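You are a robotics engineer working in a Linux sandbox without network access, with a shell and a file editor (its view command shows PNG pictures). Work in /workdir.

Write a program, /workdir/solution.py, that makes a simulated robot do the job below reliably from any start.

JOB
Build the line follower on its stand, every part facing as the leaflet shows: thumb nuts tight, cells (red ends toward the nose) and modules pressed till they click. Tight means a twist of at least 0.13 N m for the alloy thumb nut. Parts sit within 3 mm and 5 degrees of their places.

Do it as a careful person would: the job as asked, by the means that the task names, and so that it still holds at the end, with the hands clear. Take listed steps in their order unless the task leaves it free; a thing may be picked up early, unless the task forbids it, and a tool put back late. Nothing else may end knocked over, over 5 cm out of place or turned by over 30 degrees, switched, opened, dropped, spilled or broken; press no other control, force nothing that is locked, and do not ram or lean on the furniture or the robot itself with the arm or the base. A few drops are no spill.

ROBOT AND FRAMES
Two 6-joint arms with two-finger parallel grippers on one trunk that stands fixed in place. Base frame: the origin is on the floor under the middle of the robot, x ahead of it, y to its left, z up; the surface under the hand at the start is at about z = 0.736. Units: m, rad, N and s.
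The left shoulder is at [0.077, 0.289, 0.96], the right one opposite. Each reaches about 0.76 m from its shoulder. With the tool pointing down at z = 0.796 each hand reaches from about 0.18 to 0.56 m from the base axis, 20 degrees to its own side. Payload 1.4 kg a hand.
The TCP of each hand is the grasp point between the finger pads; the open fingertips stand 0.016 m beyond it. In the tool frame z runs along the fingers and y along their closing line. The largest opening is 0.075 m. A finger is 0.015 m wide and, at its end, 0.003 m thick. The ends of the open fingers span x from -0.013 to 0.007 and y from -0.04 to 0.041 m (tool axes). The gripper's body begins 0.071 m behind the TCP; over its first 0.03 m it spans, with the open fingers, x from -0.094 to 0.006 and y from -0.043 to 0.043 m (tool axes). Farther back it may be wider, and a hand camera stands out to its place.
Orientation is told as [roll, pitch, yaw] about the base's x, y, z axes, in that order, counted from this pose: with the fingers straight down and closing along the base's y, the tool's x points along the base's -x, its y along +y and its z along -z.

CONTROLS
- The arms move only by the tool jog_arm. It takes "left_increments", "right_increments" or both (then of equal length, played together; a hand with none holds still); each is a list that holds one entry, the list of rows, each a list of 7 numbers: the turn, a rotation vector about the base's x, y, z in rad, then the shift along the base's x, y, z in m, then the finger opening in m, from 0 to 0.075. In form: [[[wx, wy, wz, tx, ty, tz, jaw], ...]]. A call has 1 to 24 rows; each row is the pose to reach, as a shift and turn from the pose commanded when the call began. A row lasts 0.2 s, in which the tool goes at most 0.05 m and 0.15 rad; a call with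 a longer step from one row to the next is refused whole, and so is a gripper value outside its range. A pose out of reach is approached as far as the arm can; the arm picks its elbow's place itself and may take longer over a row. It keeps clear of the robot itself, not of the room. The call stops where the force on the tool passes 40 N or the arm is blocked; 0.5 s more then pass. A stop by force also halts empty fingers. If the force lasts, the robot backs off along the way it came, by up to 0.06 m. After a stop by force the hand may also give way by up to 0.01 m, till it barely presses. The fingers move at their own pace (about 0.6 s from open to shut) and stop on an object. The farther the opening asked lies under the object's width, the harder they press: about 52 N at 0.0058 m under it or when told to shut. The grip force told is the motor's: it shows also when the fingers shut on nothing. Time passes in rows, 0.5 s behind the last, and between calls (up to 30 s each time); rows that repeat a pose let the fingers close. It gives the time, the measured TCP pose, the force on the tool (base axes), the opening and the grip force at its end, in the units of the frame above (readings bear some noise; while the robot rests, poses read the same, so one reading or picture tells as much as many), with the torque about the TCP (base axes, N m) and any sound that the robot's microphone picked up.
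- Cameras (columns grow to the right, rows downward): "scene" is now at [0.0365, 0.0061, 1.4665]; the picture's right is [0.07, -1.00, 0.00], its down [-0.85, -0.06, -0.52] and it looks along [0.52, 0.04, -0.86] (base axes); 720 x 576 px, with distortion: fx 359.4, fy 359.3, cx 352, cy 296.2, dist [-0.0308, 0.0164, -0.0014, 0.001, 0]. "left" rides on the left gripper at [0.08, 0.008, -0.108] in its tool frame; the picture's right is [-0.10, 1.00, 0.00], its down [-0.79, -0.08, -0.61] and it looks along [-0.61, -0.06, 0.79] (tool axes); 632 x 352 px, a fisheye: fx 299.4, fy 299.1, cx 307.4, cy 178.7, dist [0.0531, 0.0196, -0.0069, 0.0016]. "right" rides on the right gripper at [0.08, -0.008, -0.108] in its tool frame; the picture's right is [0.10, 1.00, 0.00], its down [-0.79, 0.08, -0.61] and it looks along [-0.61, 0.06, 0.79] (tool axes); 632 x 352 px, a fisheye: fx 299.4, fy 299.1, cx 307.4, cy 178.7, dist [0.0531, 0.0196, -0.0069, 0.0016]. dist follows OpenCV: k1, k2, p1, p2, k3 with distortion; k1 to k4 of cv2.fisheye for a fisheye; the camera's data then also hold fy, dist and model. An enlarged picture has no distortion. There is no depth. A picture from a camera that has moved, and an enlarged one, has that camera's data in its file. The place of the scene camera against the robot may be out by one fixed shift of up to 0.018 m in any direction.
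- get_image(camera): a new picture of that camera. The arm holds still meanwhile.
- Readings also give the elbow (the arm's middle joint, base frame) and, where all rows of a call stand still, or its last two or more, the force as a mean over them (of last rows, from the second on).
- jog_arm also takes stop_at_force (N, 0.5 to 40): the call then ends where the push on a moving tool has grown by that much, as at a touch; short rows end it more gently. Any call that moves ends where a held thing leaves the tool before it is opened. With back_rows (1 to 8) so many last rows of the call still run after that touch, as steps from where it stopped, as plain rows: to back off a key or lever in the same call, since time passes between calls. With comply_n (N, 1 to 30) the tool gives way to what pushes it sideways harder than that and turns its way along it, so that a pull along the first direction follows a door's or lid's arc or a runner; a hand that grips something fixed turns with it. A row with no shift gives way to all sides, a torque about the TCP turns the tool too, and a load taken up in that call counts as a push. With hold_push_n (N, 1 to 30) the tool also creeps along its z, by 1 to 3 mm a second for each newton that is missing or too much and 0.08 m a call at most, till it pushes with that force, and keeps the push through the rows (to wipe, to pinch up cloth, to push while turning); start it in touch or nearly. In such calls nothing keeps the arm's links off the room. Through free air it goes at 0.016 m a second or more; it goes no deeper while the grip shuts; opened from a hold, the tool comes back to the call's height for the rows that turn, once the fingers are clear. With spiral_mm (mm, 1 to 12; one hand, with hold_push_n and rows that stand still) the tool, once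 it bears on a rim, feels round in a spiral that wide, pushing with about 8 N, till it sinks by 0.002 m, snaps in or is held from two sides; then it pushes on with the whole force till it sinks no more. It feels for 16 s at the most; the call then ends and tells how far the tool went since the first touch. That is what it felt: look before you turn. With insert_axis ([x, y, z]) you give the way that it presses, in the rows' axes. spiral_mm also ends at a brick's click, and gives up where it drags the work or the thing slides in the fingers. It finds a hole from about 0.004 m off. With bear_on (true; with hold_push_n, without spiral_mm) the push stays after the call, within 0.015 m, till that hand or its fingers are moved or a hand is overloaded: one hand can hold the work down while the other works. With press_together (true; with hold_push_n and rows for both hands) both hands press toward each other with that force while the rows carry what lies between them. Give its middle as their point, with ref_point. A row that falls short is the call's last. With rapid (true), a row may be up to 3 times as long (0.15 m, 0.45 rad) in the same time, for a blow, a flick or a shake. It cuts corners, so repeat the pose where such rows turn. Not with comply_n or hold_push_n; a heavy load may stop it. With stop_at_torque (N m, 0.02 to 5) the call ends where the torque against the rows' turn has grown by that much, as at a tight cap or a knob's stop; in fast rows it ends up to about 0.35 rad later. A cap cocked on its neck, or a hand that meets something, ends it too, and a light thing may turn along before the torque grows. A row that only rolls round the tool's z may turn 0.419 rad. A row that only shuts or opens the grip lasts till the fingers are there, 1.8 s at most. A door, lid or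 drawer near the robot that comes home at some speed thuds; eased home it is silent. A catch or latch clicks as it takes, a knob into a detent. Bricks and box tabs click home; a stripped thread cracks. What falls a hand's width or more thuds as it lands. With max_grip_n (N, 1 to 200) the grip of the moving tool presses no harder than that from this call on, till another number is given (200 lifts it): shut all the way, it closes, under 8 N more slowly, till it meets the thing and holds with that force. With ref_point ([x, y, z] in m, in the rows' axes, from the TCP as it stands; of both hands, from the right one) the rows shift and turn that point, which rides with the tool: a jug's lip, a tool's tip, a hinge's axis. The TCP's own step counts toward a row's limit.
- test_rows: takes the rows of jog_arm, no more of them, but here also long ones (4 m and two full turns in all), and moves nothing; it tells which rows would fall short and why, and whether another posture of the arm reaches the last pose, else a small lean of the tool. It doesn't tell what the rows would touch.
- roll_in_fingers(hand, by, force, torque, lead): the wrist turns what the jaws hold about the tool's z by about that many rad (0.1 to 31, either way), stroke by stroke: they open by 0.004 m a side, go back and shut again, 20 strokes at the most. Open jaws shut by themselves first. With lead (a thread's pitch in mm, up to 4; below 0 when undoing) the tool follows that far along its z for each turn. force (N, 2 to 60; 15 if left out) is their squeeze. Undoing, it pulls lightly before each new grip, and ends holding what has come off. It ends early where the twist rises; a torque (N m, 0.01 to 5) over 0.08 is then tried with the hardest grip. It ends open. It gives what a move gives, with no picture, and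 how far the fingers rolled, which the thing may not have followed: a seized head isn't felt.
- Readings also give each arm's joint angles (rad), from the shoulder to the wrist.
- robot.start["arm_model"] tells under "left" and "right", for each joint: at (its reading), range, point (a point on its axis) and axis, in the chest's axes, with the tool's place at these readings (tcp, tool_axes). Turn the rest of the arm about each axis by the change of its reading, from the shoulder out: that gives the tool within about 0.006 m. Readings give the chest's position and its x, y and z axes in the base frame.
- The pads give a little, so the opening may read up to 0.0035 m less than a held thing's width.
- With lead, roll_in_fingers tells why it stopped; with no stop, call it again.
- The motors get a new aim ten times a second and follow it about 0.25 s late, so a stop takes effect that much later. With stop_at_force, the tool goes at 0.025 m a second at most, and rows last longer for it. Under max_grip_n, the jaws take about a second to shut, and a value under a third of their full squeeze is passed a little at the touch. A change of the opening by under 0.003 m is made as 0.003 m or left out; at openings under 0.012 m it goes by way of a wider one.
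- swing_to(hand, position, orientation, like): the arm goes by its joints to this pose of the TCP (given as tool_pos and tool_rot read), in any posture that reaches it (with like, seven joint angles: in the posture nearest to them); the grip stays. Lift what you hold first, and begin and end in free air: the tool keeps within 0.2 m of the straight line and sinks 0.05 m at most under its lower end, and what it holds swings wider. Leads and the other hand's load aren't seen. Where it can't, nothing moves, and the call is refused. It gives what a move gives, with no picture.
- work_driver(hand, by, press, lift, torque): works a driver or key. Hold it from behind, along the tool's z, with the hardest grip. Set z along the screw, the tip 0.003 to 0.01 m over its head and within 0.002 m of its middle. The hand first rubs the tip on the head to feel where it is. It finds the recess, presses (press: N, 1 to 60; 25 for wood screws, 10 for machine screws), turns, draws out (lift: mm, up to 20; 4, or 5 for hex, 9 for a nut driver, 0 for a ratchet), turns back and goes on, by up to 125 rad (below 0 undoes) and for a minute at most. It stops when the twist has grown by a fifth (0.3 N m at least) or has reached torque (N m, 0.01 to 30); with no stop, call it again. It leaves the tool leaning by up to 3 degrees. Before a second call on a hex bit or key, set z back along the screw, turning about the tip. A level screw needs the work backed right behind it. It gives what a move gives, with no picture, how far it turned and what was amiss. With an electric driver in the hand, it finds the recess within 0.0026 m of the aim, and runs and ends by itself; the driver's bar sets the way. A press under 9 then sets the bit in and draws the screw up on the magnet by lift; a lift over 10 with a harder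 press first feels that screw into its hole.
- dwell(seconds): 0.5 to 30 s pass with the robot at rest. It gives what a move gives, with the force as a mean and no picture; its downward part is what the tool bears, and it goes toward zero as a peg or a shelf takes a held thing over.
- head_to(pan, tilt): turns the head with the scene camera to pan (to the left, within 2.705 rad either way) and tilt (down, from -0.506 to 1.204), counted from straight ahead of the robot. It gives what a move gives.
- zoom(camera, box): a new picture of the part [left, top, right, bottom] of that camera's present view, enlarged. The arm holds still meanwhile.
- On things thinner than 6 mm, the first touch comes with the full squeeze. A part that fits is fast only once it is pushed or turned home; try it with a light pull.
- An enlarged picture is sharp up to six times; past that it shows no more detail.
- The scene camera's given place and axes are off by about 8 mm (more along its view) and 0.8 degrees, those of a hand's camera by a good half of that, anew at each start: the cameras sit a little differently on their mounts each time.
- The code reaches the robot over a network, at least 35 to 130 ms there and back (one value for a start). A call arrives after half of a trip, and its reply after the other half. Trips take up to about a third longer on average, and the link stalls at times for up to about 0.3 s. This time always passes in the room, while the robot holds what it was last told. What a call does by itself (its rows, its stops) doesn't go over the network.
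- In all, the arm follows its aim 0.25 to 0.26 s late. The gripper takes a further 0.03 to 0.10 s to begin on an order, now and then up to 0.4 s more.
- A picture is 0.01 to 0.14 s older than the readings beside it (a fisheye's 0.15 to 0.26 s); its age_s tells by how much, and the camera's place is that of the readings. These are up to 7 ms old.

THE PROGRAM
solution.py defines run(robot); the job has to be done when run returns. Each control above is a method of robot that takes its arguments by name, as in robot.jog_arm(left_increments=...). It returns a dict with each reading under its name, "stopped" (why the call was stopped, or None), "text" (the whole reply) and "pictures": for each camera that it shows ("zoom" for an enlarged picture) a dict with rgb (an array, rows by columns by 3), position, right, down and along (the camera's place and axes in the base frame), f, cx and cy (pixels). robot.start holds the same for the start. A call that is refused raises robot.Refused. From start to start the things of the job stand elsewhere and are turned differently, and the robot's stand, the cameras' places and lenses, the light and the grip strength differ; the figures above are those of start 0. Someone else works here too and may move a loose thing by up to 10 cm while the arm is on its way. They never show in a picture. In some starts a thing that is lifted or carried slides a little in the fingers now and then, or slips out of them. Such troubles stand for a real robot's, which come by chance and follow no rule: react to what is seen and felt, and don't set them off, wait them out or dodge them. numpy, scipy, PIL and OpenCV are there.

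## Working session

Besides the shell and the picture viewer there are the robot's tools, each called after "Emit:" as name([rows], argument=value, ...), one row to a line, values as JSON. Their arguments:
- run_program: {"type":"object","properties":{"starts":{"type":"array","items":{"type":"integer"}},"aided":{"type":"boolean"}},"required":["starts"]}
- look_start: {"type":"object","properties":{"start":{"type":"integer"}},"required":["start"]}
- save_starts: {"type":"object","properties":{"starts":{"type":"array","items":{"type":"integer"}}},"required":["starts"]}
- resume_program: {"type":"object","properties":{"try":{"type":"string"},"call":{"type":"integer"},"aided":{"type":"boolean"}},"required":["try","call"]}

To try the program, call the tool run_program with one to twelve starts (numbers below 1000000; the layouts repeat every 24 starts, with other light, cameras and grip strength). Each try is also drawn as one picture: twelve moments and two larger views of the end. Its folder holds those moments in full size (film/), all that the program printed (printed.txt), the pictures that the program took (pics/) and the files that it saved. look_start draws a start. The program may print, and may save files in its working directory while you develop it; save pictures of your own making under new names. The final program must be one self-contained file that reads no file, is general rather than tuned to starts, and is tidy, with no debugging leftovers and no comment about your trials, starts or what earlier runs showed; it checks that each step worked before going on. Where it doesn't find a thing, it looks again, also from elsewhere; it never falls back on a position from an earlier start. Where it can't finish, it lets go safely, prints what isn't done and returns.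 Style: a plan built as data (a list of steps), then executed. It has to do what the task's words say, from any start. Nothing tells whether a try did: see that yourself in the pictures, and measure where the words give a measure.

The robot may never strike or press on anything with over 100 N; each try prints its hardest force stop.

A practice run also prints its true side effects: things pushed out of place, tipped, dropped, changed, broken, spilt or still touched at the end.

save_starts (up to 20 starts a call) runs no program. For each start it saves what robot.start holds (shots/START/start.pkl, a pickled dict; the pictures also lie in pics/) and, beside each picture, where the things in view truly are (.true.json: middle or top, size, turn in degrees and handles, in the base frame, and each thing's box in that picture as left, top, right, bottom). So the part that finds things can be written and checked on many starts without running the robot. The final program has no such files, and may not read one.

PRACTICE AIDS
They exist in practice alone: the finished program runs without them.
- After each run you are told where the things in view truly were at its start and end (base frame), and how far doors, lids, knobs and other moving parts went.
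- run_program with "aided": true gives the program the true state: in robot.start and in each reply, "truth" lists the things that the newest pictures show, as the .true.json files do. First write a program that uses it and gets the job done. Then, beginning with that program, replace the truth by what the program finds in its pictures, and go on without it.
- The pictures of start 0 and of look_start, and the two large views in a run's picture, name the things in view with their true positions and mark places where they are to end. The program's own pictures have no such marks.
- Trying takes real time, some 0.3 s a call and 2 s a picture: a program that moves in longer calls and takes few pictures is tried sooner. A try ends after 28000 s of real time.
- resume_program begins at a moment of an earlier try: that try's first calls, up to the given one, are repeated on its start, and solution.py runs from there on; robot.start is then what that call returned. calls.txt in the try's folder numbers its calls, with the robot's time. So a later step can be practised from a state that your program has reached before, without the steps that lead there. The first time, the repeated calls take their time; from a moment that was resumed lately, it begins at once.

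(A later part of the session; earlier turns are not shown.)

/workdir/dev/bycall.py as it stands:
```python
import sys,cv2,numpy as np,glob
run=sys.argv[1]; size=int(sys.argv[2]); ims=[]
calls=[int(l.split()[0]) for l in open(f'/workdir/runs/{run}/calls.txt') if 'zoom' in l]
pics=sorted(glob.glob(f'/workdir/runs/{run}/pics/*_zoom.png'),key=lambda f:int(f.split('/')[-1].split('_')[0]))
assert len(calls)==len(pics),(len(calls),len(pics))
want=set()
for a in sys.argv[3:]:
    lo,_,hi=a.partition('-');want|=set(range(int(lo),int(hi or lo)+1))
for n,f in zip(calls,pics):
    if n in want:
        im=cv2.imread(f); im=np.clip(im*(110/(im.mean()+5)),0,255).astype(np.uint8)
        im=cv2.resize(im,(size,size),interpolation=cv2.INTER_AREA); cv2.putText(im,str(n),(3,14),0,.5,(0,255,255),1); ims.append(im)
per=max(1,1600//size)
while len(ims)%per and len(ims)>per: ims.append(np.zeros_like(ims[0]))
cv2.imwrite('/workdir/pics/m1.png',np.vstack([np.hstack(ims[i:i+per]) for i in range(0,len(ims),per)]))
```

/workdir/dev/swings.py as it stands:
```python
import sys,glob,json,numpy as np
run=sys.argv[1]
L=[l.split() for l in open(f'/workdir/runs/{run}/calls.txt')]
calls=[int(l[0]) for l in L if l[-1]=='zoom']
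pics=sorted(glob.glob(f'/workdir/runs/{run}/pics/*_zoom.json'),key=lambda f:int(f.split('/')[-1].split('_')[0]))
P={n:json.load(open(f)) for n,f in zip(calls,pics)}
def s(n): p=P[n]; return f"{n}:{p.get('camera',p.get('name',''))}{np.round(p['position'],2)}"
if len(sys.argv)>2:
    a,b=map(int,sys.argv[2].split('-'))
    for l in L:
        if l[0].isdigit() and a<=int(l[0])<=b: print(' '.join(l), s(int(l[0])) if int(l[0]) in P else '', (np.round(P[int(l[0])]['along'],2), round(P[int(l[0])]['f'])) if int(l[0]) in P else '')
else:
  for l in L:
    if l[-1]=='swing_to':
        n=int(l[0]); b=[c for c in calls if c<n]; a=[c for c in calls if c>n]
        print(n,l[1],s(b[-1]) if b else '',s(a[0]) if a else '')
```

View /workdir/runs/083_start213/film.png

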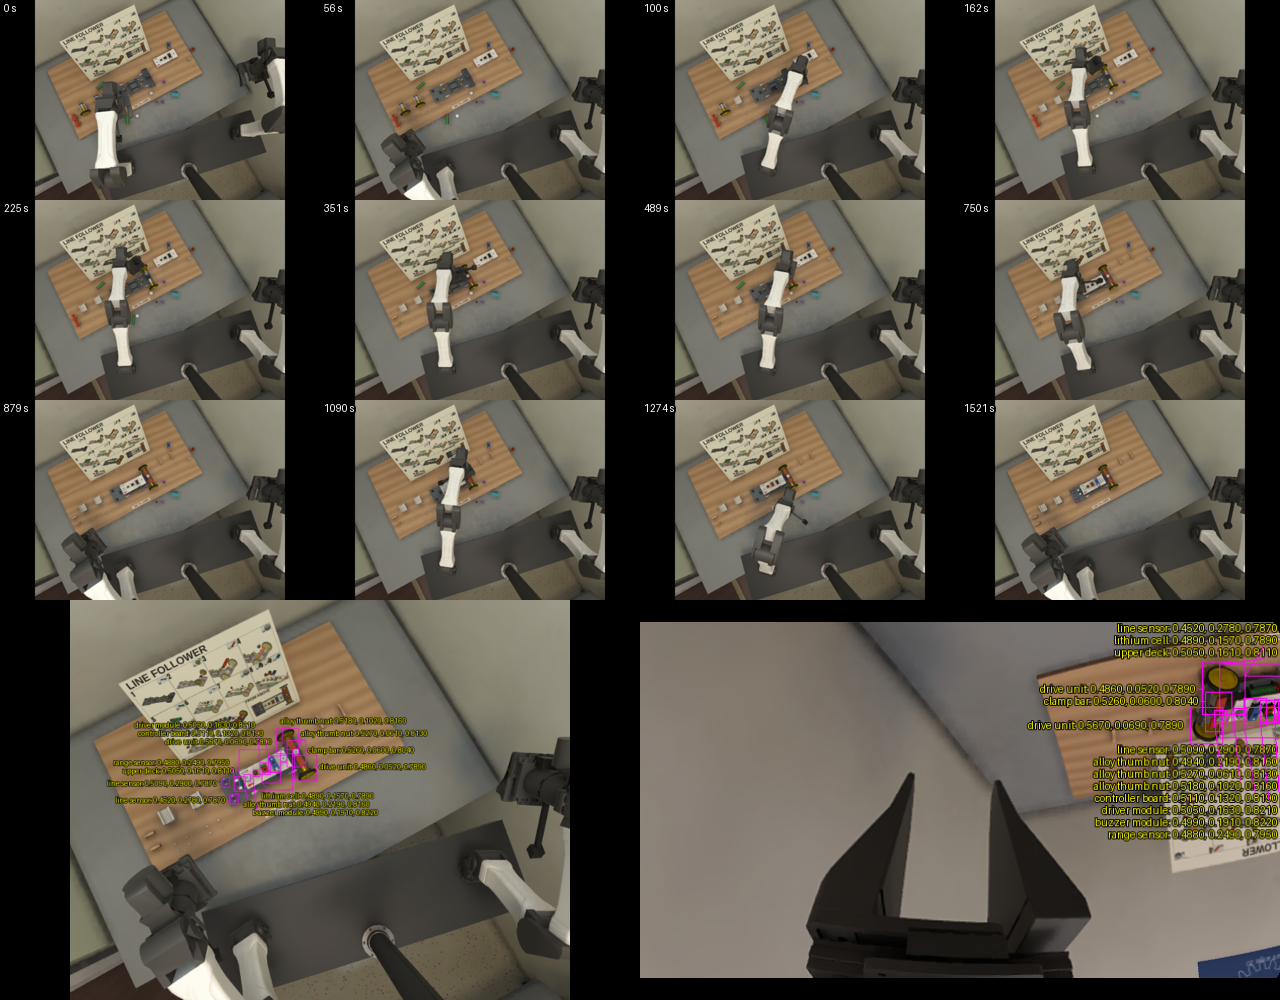

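```bash
cd /workdir; python dev/swings.py 083_start213 325-374 | cut -c1-90; python dev/bycall.py 083_start213 400 352-372 400-404
```

```text
325 527.6 s jog_arm  
326 528.8 s jog_arm  
327 530.0 s jog_arm  
328 531.1 s jog_arm  
329 532.5 s jog_arm  
330 532.9 s zoom 330:[0.51 0.26 0.9 ] (array([ 0.09, -0.71, -0.7 ]), 702)
331 534.6 s jog_arm  
332 537.1 s jog_arm  
333 539.9 s jog_arm  
334 540.9 s jog_arm  
335 542.2 s jog_arm  
336 542.7 s zoom 336:[0.51 0.26 0.92] (array([ 0.1 , -0.71, -0.7 ]), 777)
337 575.5 s jog_arm  
338 575.9 s zoom 338:[0.26 0.27 0.91] (array([ 0.46, -0.11, -0.88]), 266)
339 576.2 s zoom 339:[0.26 0.27 0.91] (array([ 0.46, -0.11, -0.88]), 887)
340 579.3 s jog_arm  
341 579.8 s zoom 341:[0.27 0.27 0.91] (array([ 0.38, -0.13, -0.91]), 268)
342 580.0 s zoom 342:[0.27 0.27 0.91] (array([ 0.38, -0.13, -0.91]), 889)
343 582.6 s jog_arm  
344 583.8 s jog_arm  
345 585.0 s jog_arm  
346 586.1 s jog_arm  
347 587.3 s jog_arm  
348 588.5 s jog_arm  
349 589.6 s jog_arm  
350 591.0 s jog_arm  
351 591.5 s zoom 351:[0.28 0.27 0.92] (array([ 0.37, -0.12, -0.92]), 701)
352 595.0 s jog_arm  
353 595.5 s zoom 353:[0.52 0.11 0.95] (array([-0.23,  0.42, -0.88]), 456)
354 597.2 s jog_arm  
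355 597.7 s zoom 355:[0.52 0.1  0.93] (array([-0.23,  0.42, -0.88]), 702)
356 599.1 s jog_arm  
357 600.2 s jog_arm  
358 601.6 s jog_arm  
359 602.8 s jog_arm  
360 603.2 s zoom 360:[0.52 0.1  0.93] (array([-0.22,  0.42, -0.88]), 702)
361 604.6 s jog_arm  
362 605.7 s jog_arm  
363 606.9 s jog_arm  
364 608.1 s jog_arm  
365 609.5 s jog_arm  
366 609.9 s zoom 366:[0.52 0.11 0.92] (array([-0.25,  0.39, -0.89]), 701)
367 611.4 s jog_arm  
368 614.0 s jog_arm  
369 616.8 s jog_arm  
370 618.3 s jog_arm  
371 619.6 s jog_arm  
372 620.1 s zoom 372:[0.52 0.11 0.94] (array([-0.21,  0.42, -0.88]), 797)
373 626.6 s jog_arm  
374 627.4 s swing_to  
```

View /workdir/pics/m1.png

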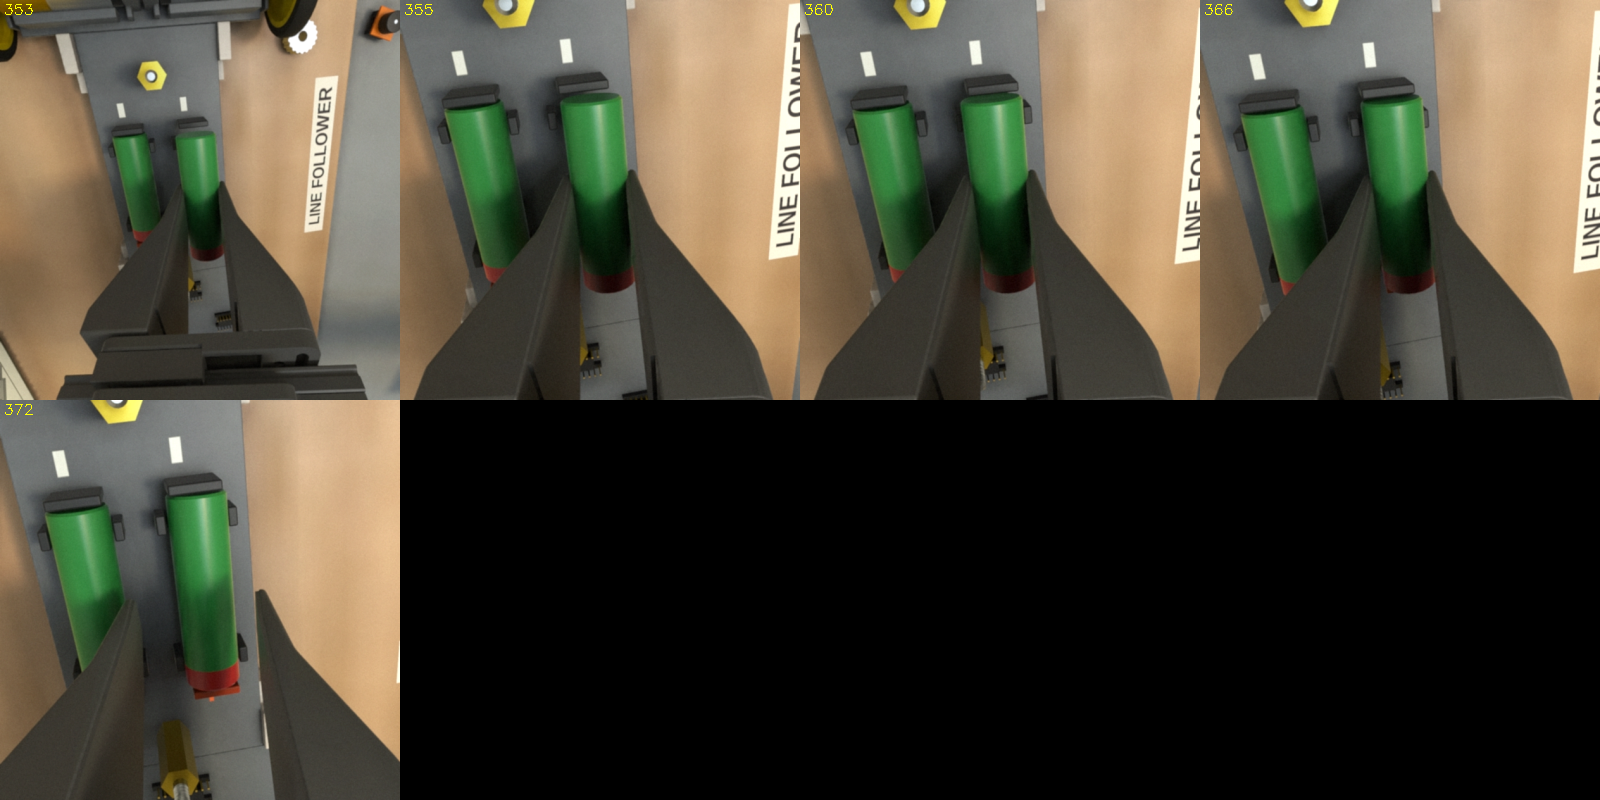

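Emit:
run_program(starts=[216,217,218,219,220,221,222,223])

```text
start 216: the program ran to its end; ended at 1612 s after 828 calls; force stops 0; side effects: none; picture: runs/084_start216/film.png
truly, at the start (base frame, m): drive unit middle [0.437, 0.402, 0.781], turned -76.0 degrees; drive unit middle [0.461, 0.305, 0.781], turned -76.0 degrees; clamp bar middle [0.382, 0.468, 0.763], turned -76.0 degrees; upper deck middle [0.623, -0.157, 0.765], turned -76.0 degrees; lithium cell middle [0.336, 0.262, 0.758], turned 105.0 degrees; line sensor middle [0.605, 0.036, 0.755], turned 65.0 degrees; lithium cell middle [0.63, 0.097, 0.758], turned 100.0 degrees; line sensor middle [0.55, -0.288, 0.755], turned 10.0 degrees; alloy thumb nut middle [0.515, -0.072, 0.754], turned 22.0 degrees; alloy thumb nut middle [0.316, -0.049, 0.742], turned -24.0 degrees; alloy thumb nut middle [0.386, 0.021, 0.754], turned 14.0 degrees; controller board middle [0.372, -0.087, 0.743], turned -89.0 degrees; driver module middle [0.671, -0.334, 0.745], turned 149.0 degrees; buzzer module middle [0.49, -0.379, 0.746], turned 16.0 degrees; range sensor middle [0.581, -0.344, 0.752], turned -76.0 degrees; robot chassis middle [0.495, 0.09, 0.786], turned -76.0 degrees
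truly, at the end (base frame, m): drive unit middle [0.562, -0.012, 0.785], turned 104.0 degrees; drive unit middle [0.483, -0.031, 0.785], turned -76.0 degrees; clamp bar middle [0.522, -0.021, 0.8], turned 101.0 degrees; upper deck middle [0.498, 0.078, 0.807], turned -76.0 degrees; lithium cell middle [0.515, 0.082, 0.784], turned -76.0 degrees; line sensor middle [0.496, 0.208, 0.782], turned 104.0 degrees; lithium cell middle [0.481, 0.074, 0.784], turned -76.0 degrees; line sensor middle [0.44, 0.194, 0.782], turned 104.0 degrees; alloy thumb nut middle [0.512, 0.02, 0.811], turned -49.0 degrees; alloy thumb nut middle [0.522, -0.021, 0.809], turned -86.0 degrees; alloy thumb nut middle [0.484, 0.137, 0.811], turned -165.0 degrees; controller board middle [0.505, 0.05, 0.815], turned -77.0 degrees; driver module middle [0.498, 0.08, 0.817], turned -77.0 degrees; buzzer module middle [0.491, 0.108, 0.817], turned 104.0 degrees; range sensor middle [0.476, 0.166, 0.79], turned -76.0 degrees

start 217: the program ran to its end; ended at 1343 s after 764 calls; force stops 0; side effects: none; picture: runs/084_start217/film.png
truly, at the start (base frame, m): drive unit middle [0.531, 0.173, 0.78], turned -95.0 degrees; drive unit middle [0.523, 0.074, 0.78], turned -95.0 degrees; clamp bar middle [0.5, 0.253, 0.762], turned -95.0 degrees; upper deck middle [0.529, -0.417, 0.764], turned -95.0 degrees; lithium cell middle [0.316, -0.122, 0.745], turned -66.0 degrees; line sensor middle [0.462, -0.322, 0.755], turned 100.0 degrees; lithium cell middle [0.434, 0.073, 0.757], turned -95.0 degrees; line sensor middle [0.31, -0.255, 0.743], turned 23.0 degrees; alloy thumb nut middle [0.401, -0.109, 0.753], turned -14.0 degrees; alloy thumb nut middle [0.435, -0.511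, 0.753], turned 27.0 degrees; alloy thumb nut middle [0.49, -0.533, 0.753], turned -79.0 degrees; controller board middle [0.347, -0.426, 0.755], turned 17.0 degrees; driver module middle [0.381, -0.239, 0.757], turned 103.0 degrees; buzzer module middle [0.587, -0.466, 0.757], turned 25.0 degrees; range sensor middle [0.482, -0.618, 0.743], turned 57.0 degrees
truly, at the end (base frame, m): drive unit middle [0.518, -0.258, 0.784], turned 85.0 degrees; drive unit middle [0.437, -0.25, 0.784], turned -95.0 degrees; clamp bar middle [0.476, -0.254, 0.799], turned -96.0 degrees; upper deck middle [0.487, -0.152, 0.806], turned -95.0 degrees; lithium cell middle [0.504, -0.154, 0.783], turned -95.0 degrees; line sensor middle [0.469, -0.025, 0.781], turned 85.0 degrees; lithium cell middle [0.469, -0.151, 0.783], turned -95.0 degrees; line sensor middle [0.526, -0.03, 0.781], turned -95.0 degrees; alloy thumb nut middle [0.491, -0.093, 0.81], turned -48.0 degrees; alloy thumb nut middle [0.477, -0.254, 0.808], turned -174.0 degrees; alloy thumb nut middle [0.481, -0.213, 0.81], turned -127.0 degrees; controller board middle [0.484, -0.181, 0.814], turned -94.0 degrees; driver module middle [0.487, -0.15, 0.816], turned -95.0 degrees; buzzer module middle [0.489, -0.122, 0.816], turned 85.0 degrees; range sensor middle [0.494, -0.063, 0.79], turned -95.0 degrees; robot chassis middle [0.487, -0.141, 0.785], turned -95.0 degrees

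start 218: the program ran to its end; ended at 1240 s after 735 calls; force stops 0; side effects: none; picture: runs/084_start218/film.png
truly, at the start (base frame, m): drive unit middle [0.548, 0.145, 0.787], turned -98.0 degrees; drive unit middle [0.534, 0.046, 0.787], turned -98.0 degrees; clamp bar middle [0.521, 0.227, 0.77], turned -98.0 degrees; upper deck middle [0.514, -0.444, 0.771], turned -98.0 degrees; lithium cell middle [0.385, -0.081, 0.764], turned 44.0 degrees; line sensor middle [0.595, -0.193, 0.762], turned 132.0 degrees; lithium cell middle [0.445, 0.05, 0.764], turned -98.0 degrees; line sensor middle [0.43, -0.532, 0.762], turned 71.0 degrees; alloy thumb nut middle [0.586, -0.352, 0.761], turned -173.0 degrees; alloy thumb nut middle [0.223, -0.404, 0.749], turned 89.0 degrees; alloy thumb nut middle [0.386, -0.559, 0.761], turned -111.0 degrees; controller board middle [0.298, -0.295, 0.75], turned -63.0 degrees; driver module middle [0.475, -0.587, 0.764], turned 131.0 degrees; buzzer module middle [0.364, -0.516, 0.764], turned 80.0 degrees; range sensor middle [0.596, -0.501, 0.763], turned -33.0 degrees
truly, at the end (base frame, m): drive unit middle [0.511, -0.285, 0.791], turned 82.0 degrees; drive unit middle [0.43, -0.273, 0.791], turned -98.0 degrees; clamp bar middle [0.471, -0.279, 0.806], turned -99.0 degrees; upper deck middle [0.485, -0.178, 0.813], turned -98.0 degrees; lithium cell middle [0.502, -0.181, 0.79], turned -98.0 degrees; line sensor middle [0.531, -0.058, 0.789], turned 81.0 degrees; lithium cell middle [0.468, -0.176, 0.79], turned -98.0 degrees; line sensor middle [0.474, -0.049, 0.789], turned 82.0 degrees; alloy thumb nut middle [0.493, -0.119, 0.818], turned 175.0 degrees; alloy thumb nut middle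 [0.476, -0.238, 0.818], turned 27.0 degrees; alloy thumb nut middle [0.47, -0.279, 0.815], turned 24.0 degrees; controller board middle [0.48, -0.206, 0.821], turned -98.0 degrees; driver module middle [0.485, -0.176, 0.823], turned -98.0 degrees; buzzer module middle [0.489, -0.147, 0.824], turned -98.0 degrees; range sensor middle [0.498, -0.089, 0.797], turned -98.0 degrees; robot chassis middle [0.487, -0.166, 0.792], turned -98.0 degrees

start 219: the program ran to its end; ended at 1502 s after 816 calls; force stops 0; side effects: none; picture: runs/084_start219/film.png
truly, at the start (base frame, m): drive unit middle [0.613, 0.167, 0.779], turned -99.0 degrees; drive unit middle [0.597, 0.068, 0.779], turned -99.0 degrees; clamp bar middle [0.589, 0.249, 0.762], turned -100.0 degrees; upper deck middle [0.562, -0.421, 0.763], turned -100.0 degrees; lithium cell middle [0.462, 0.108, 0.756], turned 84.0 degrees; line sensor middle [0.44, -0.304, 0.754], turned -100.0 degrees; lithium cell middle [0.675, -0.029, 0.756], turned -163.0 degrees; line sensor middle [0.66, -0.434, 0.754], turned 24.0 degrees; alloy thumb nut middle [0.573, -0.316, 0.753], turned 71.0 degrees; alloy thumb nut middle [0.361, -0.529, 0.753], turned -5.0 degrees; alloy thumb nut middle [0.44, -0.609, 0.741], turned 149.0 degrees; controller board middle [0.411, -0.352, 0.754], turned -96.0 degrees; driver module middle [0.355, -0.573, 0.744], turned 112.0 degrees; buzzer module middle [0.501, -0.38, 0.756], turned -14.0 degrees; range sensor middle [0.316, -0.498, 0.743], turned 132.0 degrees; robot chassis middle [0.543, -0.143, 0.784], turned -100.0 degrees
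truly, at the end (base frame, m): drive unit middle [0.565, -0.262, 0.783], turned 80.0 degrees; drive unit middle [0.484, -0.248, 0.783], turned -100.0 degrees; clamp bar middle [0.525, -0.255, 0.798], turned 80.0 degrees; upper deck middle [0.542, -0.155, 0.805], turned -100.0 degrees; lithium cell middle [0.524, -0.152, 0.782], turned -100.0 degrees; line sensor middle [0.591, -0.036, 0.78], turned -100.0 degrees; lithium cell middle [0.559, -0.158, 0.782], turned -100.0 degrees; line sensor middle [0.534, -0.026, 0.78], turned -100.0 degrees; alloy thumb nut middle [0.531, -0.214, 0.81], turned 65.0 degrees; alloy thumb nut middle [0.524, -0.256, 0.807], turned -91.0 degrees; alloy thumb nut middle [0.552, -0.096, 0.81], turned 127.0 degrees; controller board middle [0.536, -0.183, 0.813], turned -99.0 degrees; driver module middle [0.542, -0.153, 0.815], turned -100.0 degrees; buzzer module middle [0.547, -0.124, 0.815], turned -100.0 degrees; range sensor middle [0.557, -0.066, 0.789], turned -99.0 degrees

start 220: the program ran to its end; ended at 1481 s after 812 calls; force stops 0; side effects: none; picture: runs/084_start220/film.png
truly, at the start (base frame, m): drive unit middle [0.498, 0.417, 0.792], turned -83.0 degrees; drive unit middle [0.51, 0.317, 0.792], turned -83.0 degrees; clamp bar middle [0.452, 0.489, 0.775], turned -83.0 degrees; upper deck middle [0.613, -0.162, 0.776], turned -83.0 degrees; lithium cell middle [0.395, 0.561, 0.757], turned 138.0 degrees; line sensor middle [0.43, 0.038, 0.767], turned -167.0 degrees; lithium cell middle [0.423, 0.299, 0.769], turned -83.0 degrees; line sensor middle [0.376, -0.014, 0.755], turned -110.0 degrees; alloy thumb nut middle [0.643, -0.054, 0.766], turned 178.0 degrees; alloy thumb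 nut middle [0.54, -0.364, 0.754], turned -123.0 degrees; alloy thumb nut middle [0.502, -0.262, 0.766], turned 56.0 degrees; controller board middle [0.415, -0.303, 0.755], turned 0.0 degrees; driver module middle [0.631, -0.281, 0.769], turned -55.0 degrees; buzzer module middle [0.459, -0.313, 0.769], turned 0.0 degrees; range sensor middle [0.387, -0.254, 0.756], turned -99.0 degrees; robot chassis middle [0.517, 0.1, 0.797], turned -83.0 degrees
truly, at the end (base frame, m): drive unit middle [0.571, -0.009, 0.796], turned 96.0 degrees; drive unit middle [0.489, -0.018, 0.796], turned -83.0 degrees; clamp bar middle [0.53, -0.013, 0.811], turned -87.0 degrees; upper deck middle [0.518, 0.089, 0.818], turned -83.0 degrees; lithium cell middle [0.535, 0.09, 0.795], turned -84.0 degrees; line sensor middle [0.475, 0.21, 0.793], turned 97.0 degrees; lithium cell middle [0.501, 0.086, 0.795], turned -83.0 degrees; line sensor middle [0.532, 0.217, 0.793], turned 97.0 degrees; alloy thumb nut middle [0.511, 0.148, 0.823], turned 176.0 degrees; alloy thumb nut middle [0.525, 0.028, 0.823], turned -10.0 degrees; alloy thumb nut middle [0.53, -0.013, 0.82], turned -125.0 degrees; controller board middle [0.521, 0.06, 0.826], turned -84.0 degrees; driver module middle [0.518, 0.091, 0.828], turned -84.0 degrees; buzzer module middle [0.515, 0.119, 0.828], turned 96.0 degrees; range sensor middle [0.508, 0.177, 0.802], turned -84.0 degrees

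start 221: the program ran to its end; ended at 1458 s after 787 calls; force stops 0; side effects: none; picture: runs/084_start221/film.png
truly, at the start (base frame, m): drive unit middle [0.511, 0.385, 0.788], turned -87.0 degrees; drive unit middle [0.516, 0.285, 0.788], turned -87.0 degrees; clamp bar middle [0.47, 0.46, 0.771], turned -87.0 degrees; upper deck middle [0.586, -0.201, 0.773], turned -87.0 degrees; lithium cell middle [0.374, 0.367, 0.765], turned 135.0 degrees; line sensor middle [0.643, -0.069, 0.763], turned -170.0 degrees; lithium cell middle [0.607, 0.117, 0.765], turned 60.0 degrees; line sensor middle [0.45, -0.265, 0.763], turned 32.0 degrees; alloy thumb nut middle [0.636, -0.109, 0.762], turned -32.0 degrees; alloy thumb nut middle [0.366, -0.11, 0.75], turned 22.0 degrees; alloy thumb nut middle [0.526, -0.395, 0.75], turned 18.0 degrees; controller board middle [0.502, -0.226, 0.763], turned -167.0 degrees; driver module middle [0.587, -0.312, 0.765], turned -141.0 degrees; buzzer module middle [0.324, -0.287, 0.752], turned 39.0 degrees; range sensor middle [0.422, -0.366, 0.764], turned -97.0 degrees; robot chassis middle [0.508, 0.067, 0.793], turned -87.0 degrees
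truly, at the end (base frame, m): drive unit middle [0.555, -0.045, 0.792], turned 93.0 degrees; drive unit middle [0.473, -0.048, 0.792], turned -87.0 degrees; clamp bar middle [0.514, -0.047, 0.808], turned -90.0 degrees; upper deck middle [0.509, 0.056, 0.815], turned -87.0 degrees; lithium cell middle [0.491, 0.054, 0.791], turned -87.0 degrees; line sensor middle [0.474, 0.18, 0.79], turned -87.0 degrees; lithium cell middle [0.526, 0.056, 0.791], turned -87.0 degrees; line sensor middle [0.532, 0.183, 0.79], turned -87.0 degrees; alloy thumb nut middle [0.512, -0.005, 0.819], turned -42.0 degrees; alloy thumb nut middle [0.506, 0.115, 0.819], turned -6.0 degrees; alloy thumb nut middle [0.514, -0.047, 0.817], turned 164.0 degrees; controller board middle [0.51, 0.027, 0.823], turned -87.0 degrees; driver module middle [0.509, 0.058, 0.825], turned -87.0 degrees; buzzer module middle [0.508, 0.087, 0.825], turned -88.0 degrees; range sensor middle [0.504, 0.145, 0.798], turned -87.0 degrees

start 222: the program ran to its end; ended at 1570 s after 844 calls; force stops 0; side effects: none; picture: runs/084_start222/film.png
truly, at the start (base frame, m): drive unit middle [0.523, 0.401, 0.782], turned -85.0 degrees; drive unit middle [0.532, 0.301, 0.782], turned -85.0 degrees; clamp bar middle [0.479, 0.474, 0.764], turned -85.0 degrees; upper deck middle [0.621, -0.181, 0.766], turned -85.0 degrees; lithium cell middle [0.402, 0.137, 0.758], turned 81.0 degrees; line sensor middle [0.474, -0.114, 0.756], turned 27.0 degrees; lithium cell middle [0.61, 0.29, 0.758], turned 107.0 degrees; line sensor middle [0.398, -0.135, 0.744], turned -136.0 degrees; alloy thumb nut middle [0.65, -0.039, 0.755], turned -162.0 degrees; alloy thumb nut middle [0.377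, -0.009, 0.743], turned -70.0 degrees; alloy thumb nut middle [0.444, -0.034, 0.755], turned -1.0 degrees; controller board middle [0.487, -0.351, 0.756], turned -112.0 degrees; driver module middle [0.534, -0.251, 0.758], turned 23.0 degrees; buzzer module middle [0.521, -0.166, 0.759], turned -117.0 degrees; range sensor middle [0.465, -0.221, 0.757], turned 144.0 degrees
truly, at the end (base frame, m): drive unit middle [0.583, -0.027, 0.786], turned 95.0 degrees; drive unit middle [0.502, -0.033, 0.785], turned -85.0 degrees; clamp bar middle [0.543, -0.03, 0.801], turned -86.0 degrees; upper deck middle [0.534, 0.072, 0.808], turned -85.0 degrees; lithium cell middle [0.552, 0.073, 0.784], turned -86.0 degrees; line sensor middle [0.495, 0.195, 0.783], turned 95.0 degrees; lithium cell middle [0.517, 0.07, 0.784], turned -86.0 degrees; line sensor middle [0.553, 0.2, 0.783], turned -85.0 degrees; alloy thumb nut middle [0.543, -0.03, 0.81], turned -41.0 degrees; alloy thumb nut middle [0.529, 0.131, 0.812], turned -58.0 degrees; alloy thumb nut middle [0.539, 0.012, 0.812], turned -178.0 degrees; controller board middle [0.536, 0.043, 0.816], turned -85.0 degrees; driver module middle [0.534, 0.074, 0.818], turned -86.0 degrees; buzzer module middle [0.532, 0.103, 0.818], turned 95.0 degrees; range sensor middle [0.527, 0.161, 0.791], turned -86.0 degrees

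start 223: the program ran to its end; ended at 1679 s after 925 calls; force stops 0; side effects: none; picture: runs/084_start223/film.png
truly, at the start (base frame, m): drive unit middle [0.455, 0.393, 0.78], turned -76.0 degrees; drive unit middle [0.478, 0.296, 0.78], turned -76.0 degrees; clamp bar middle [0.4, 0.46, 0.763], turned -77.0 degrees; upper deck middle [0.637, -0.168, 0.764], turned -77.0 degrees; lithium cell middle [0.355, 0.231, 0.757], turned 75.0 degrees; line sensor middle [0.641, 0.039, 0.755], turned -125.0 degrees; lithium cell middle [0.393, 0.268, 0.757], turned -77.0 degrees; line sensor middle [0.334, 0.078, 0.743], turned 69.0 degrees; alloy thumb nut middle [0.549, -0.125, 0.754], turned 1.0 degrees; alloy thumb nut middle [0.598, -0.375, 0.744], turned 79.0 degrees; alloy thumb nut middle [0.402, -0.163, 0.742], turned 131.0 degrees; controller board middle [0.603, -0.29, 0.755], turned -7.0 degrees; driver module middle [0.511, -0.378, 0.745], turned -80.0 degrees; buzzer module middle [0.464, -0.382, 0.745], turned 148.0 degrees; range sensor middle [0.658, -0.351, 0.744], turned 62.0 degrees
truly, at the end (base frame, m): drive unit middle [0.576, -0.021, 0.784], turned 103.0 degrees; drive unit middle [0.497, -0.039, 0.784], turned -77.0 degrees; clamp bar middle [0.536, -0.03, 0.799], turned 103.0 degrees; upper deck middle [0.514, 0.069, 0.806], turned -77.0 degrees; lithium cell middle [0.497, 0.065, 0.783], turned -77.0 degrees; line sensor middle [0.513, 0.198, 0.781], turned -76.0 degrees; lithium cell middle [0.531, 0.073, 0.783], turned -77.0 degrees; line sensor middle [0.457, 0.185, 0.781], turned 103.0 degrees; alloy thumb nut middle [0.537, -0.03, 0.808], turned 180.0 degrees; alloy thumb nut middle [0.527, 0.011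, 0.811], turned 41.0 degrees; alloy thumb nut middle [0.5, 0.128, 0.811], turned 132.0 degrees; controller board middle [0.52, 0.041, 0.814], turned -76.0 degrees; driver module middle [0.513, 0.071, 0.816], turned -77.0 degrees; buzzer module middle [0.507, 0.099, 0.816], turned -77.0 degrees; range sensor middle [0.493, 0.157, 0.79], turned -78.0 degrees
```

```bash
cd /workdir; wc -c runs/084_start*/printed.txt | tail -9; cmp solution.py final_082.py && cmp solution.py runs/084_start223/solution.py && echo same; grep -nE "open\(|pickle|truth|\.true|start [0-9]|trial|debug" solution.py; grep -n "^import\|^from" solution.py; grep -n "print(" solution.py | cut -c1-140; head -14 solution.py
```

```text
0 runs/084_start216/printed.txt
0 runs/084_start217/printed.txt
0 runs/084_start218/printed.txt
0 runs/084_start219/printed.txt
0 runs/084_start220/printed.txt
0 runs/084_start221/printed.txt
0 runs/084_start222/printed.txt
0 runs/084_start223/printed.txt
0 total
same
2030:    One view tells little of its distance, so if it seems to be below its seat, it is in truth that much nearer.
2423:    Fingers that will not go quite low enough have met the bench, and are in truth no higher than they should be.
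8:import copy
9:import itertools
10:import time
11:from dataclasses import dataclass
12:from functools import cache, partial
14:import cv2
15:import numpy as np
16:from scipy.spatial import ConvexHull
17:from scipy.spatial.transform import Rotation
3051:            print(f"The {clamped.name} is clamped, but is not seen to sit right.")
3074:            print(f"The {step.name} has clicked, but is not seen to sit right.")
3135:        print(f"Nothing is done, because {trouble}.")
3144:        print(f"Stopped because {trouble}. Not done: {', '.join(step.name for step in steps)}.")
3146:        print("Not done: the hands could not be drawn back.")
"""Build the line follower on its stand.

PLAN, near the end of this file, lists the leaflet's steps, and run() carries them out one by one. Solid models of
the kit are fitted to the pictures: that finds the parts, and it tells where the soft arms truly are. Each part is
picked up, gripped anew on the bench if need be, led into its seat, pressed or screwed home, and seen to sit.
"""

import copy
import itertools
import time
from dataclasses import dataclass
from functools import cache, partial

import cv2
```

View /workdir/runs/084_start220/film.png

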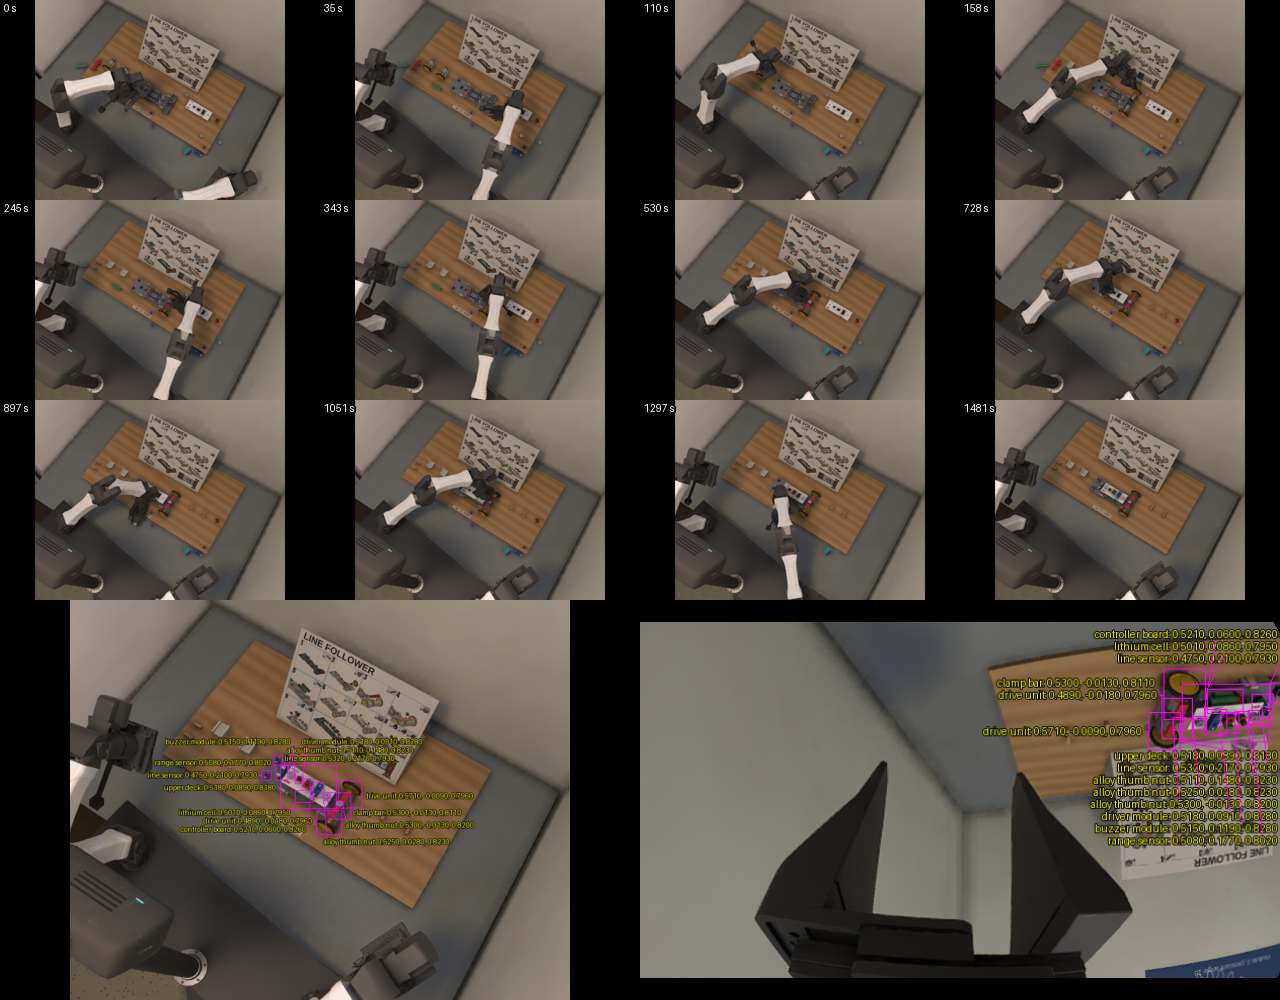

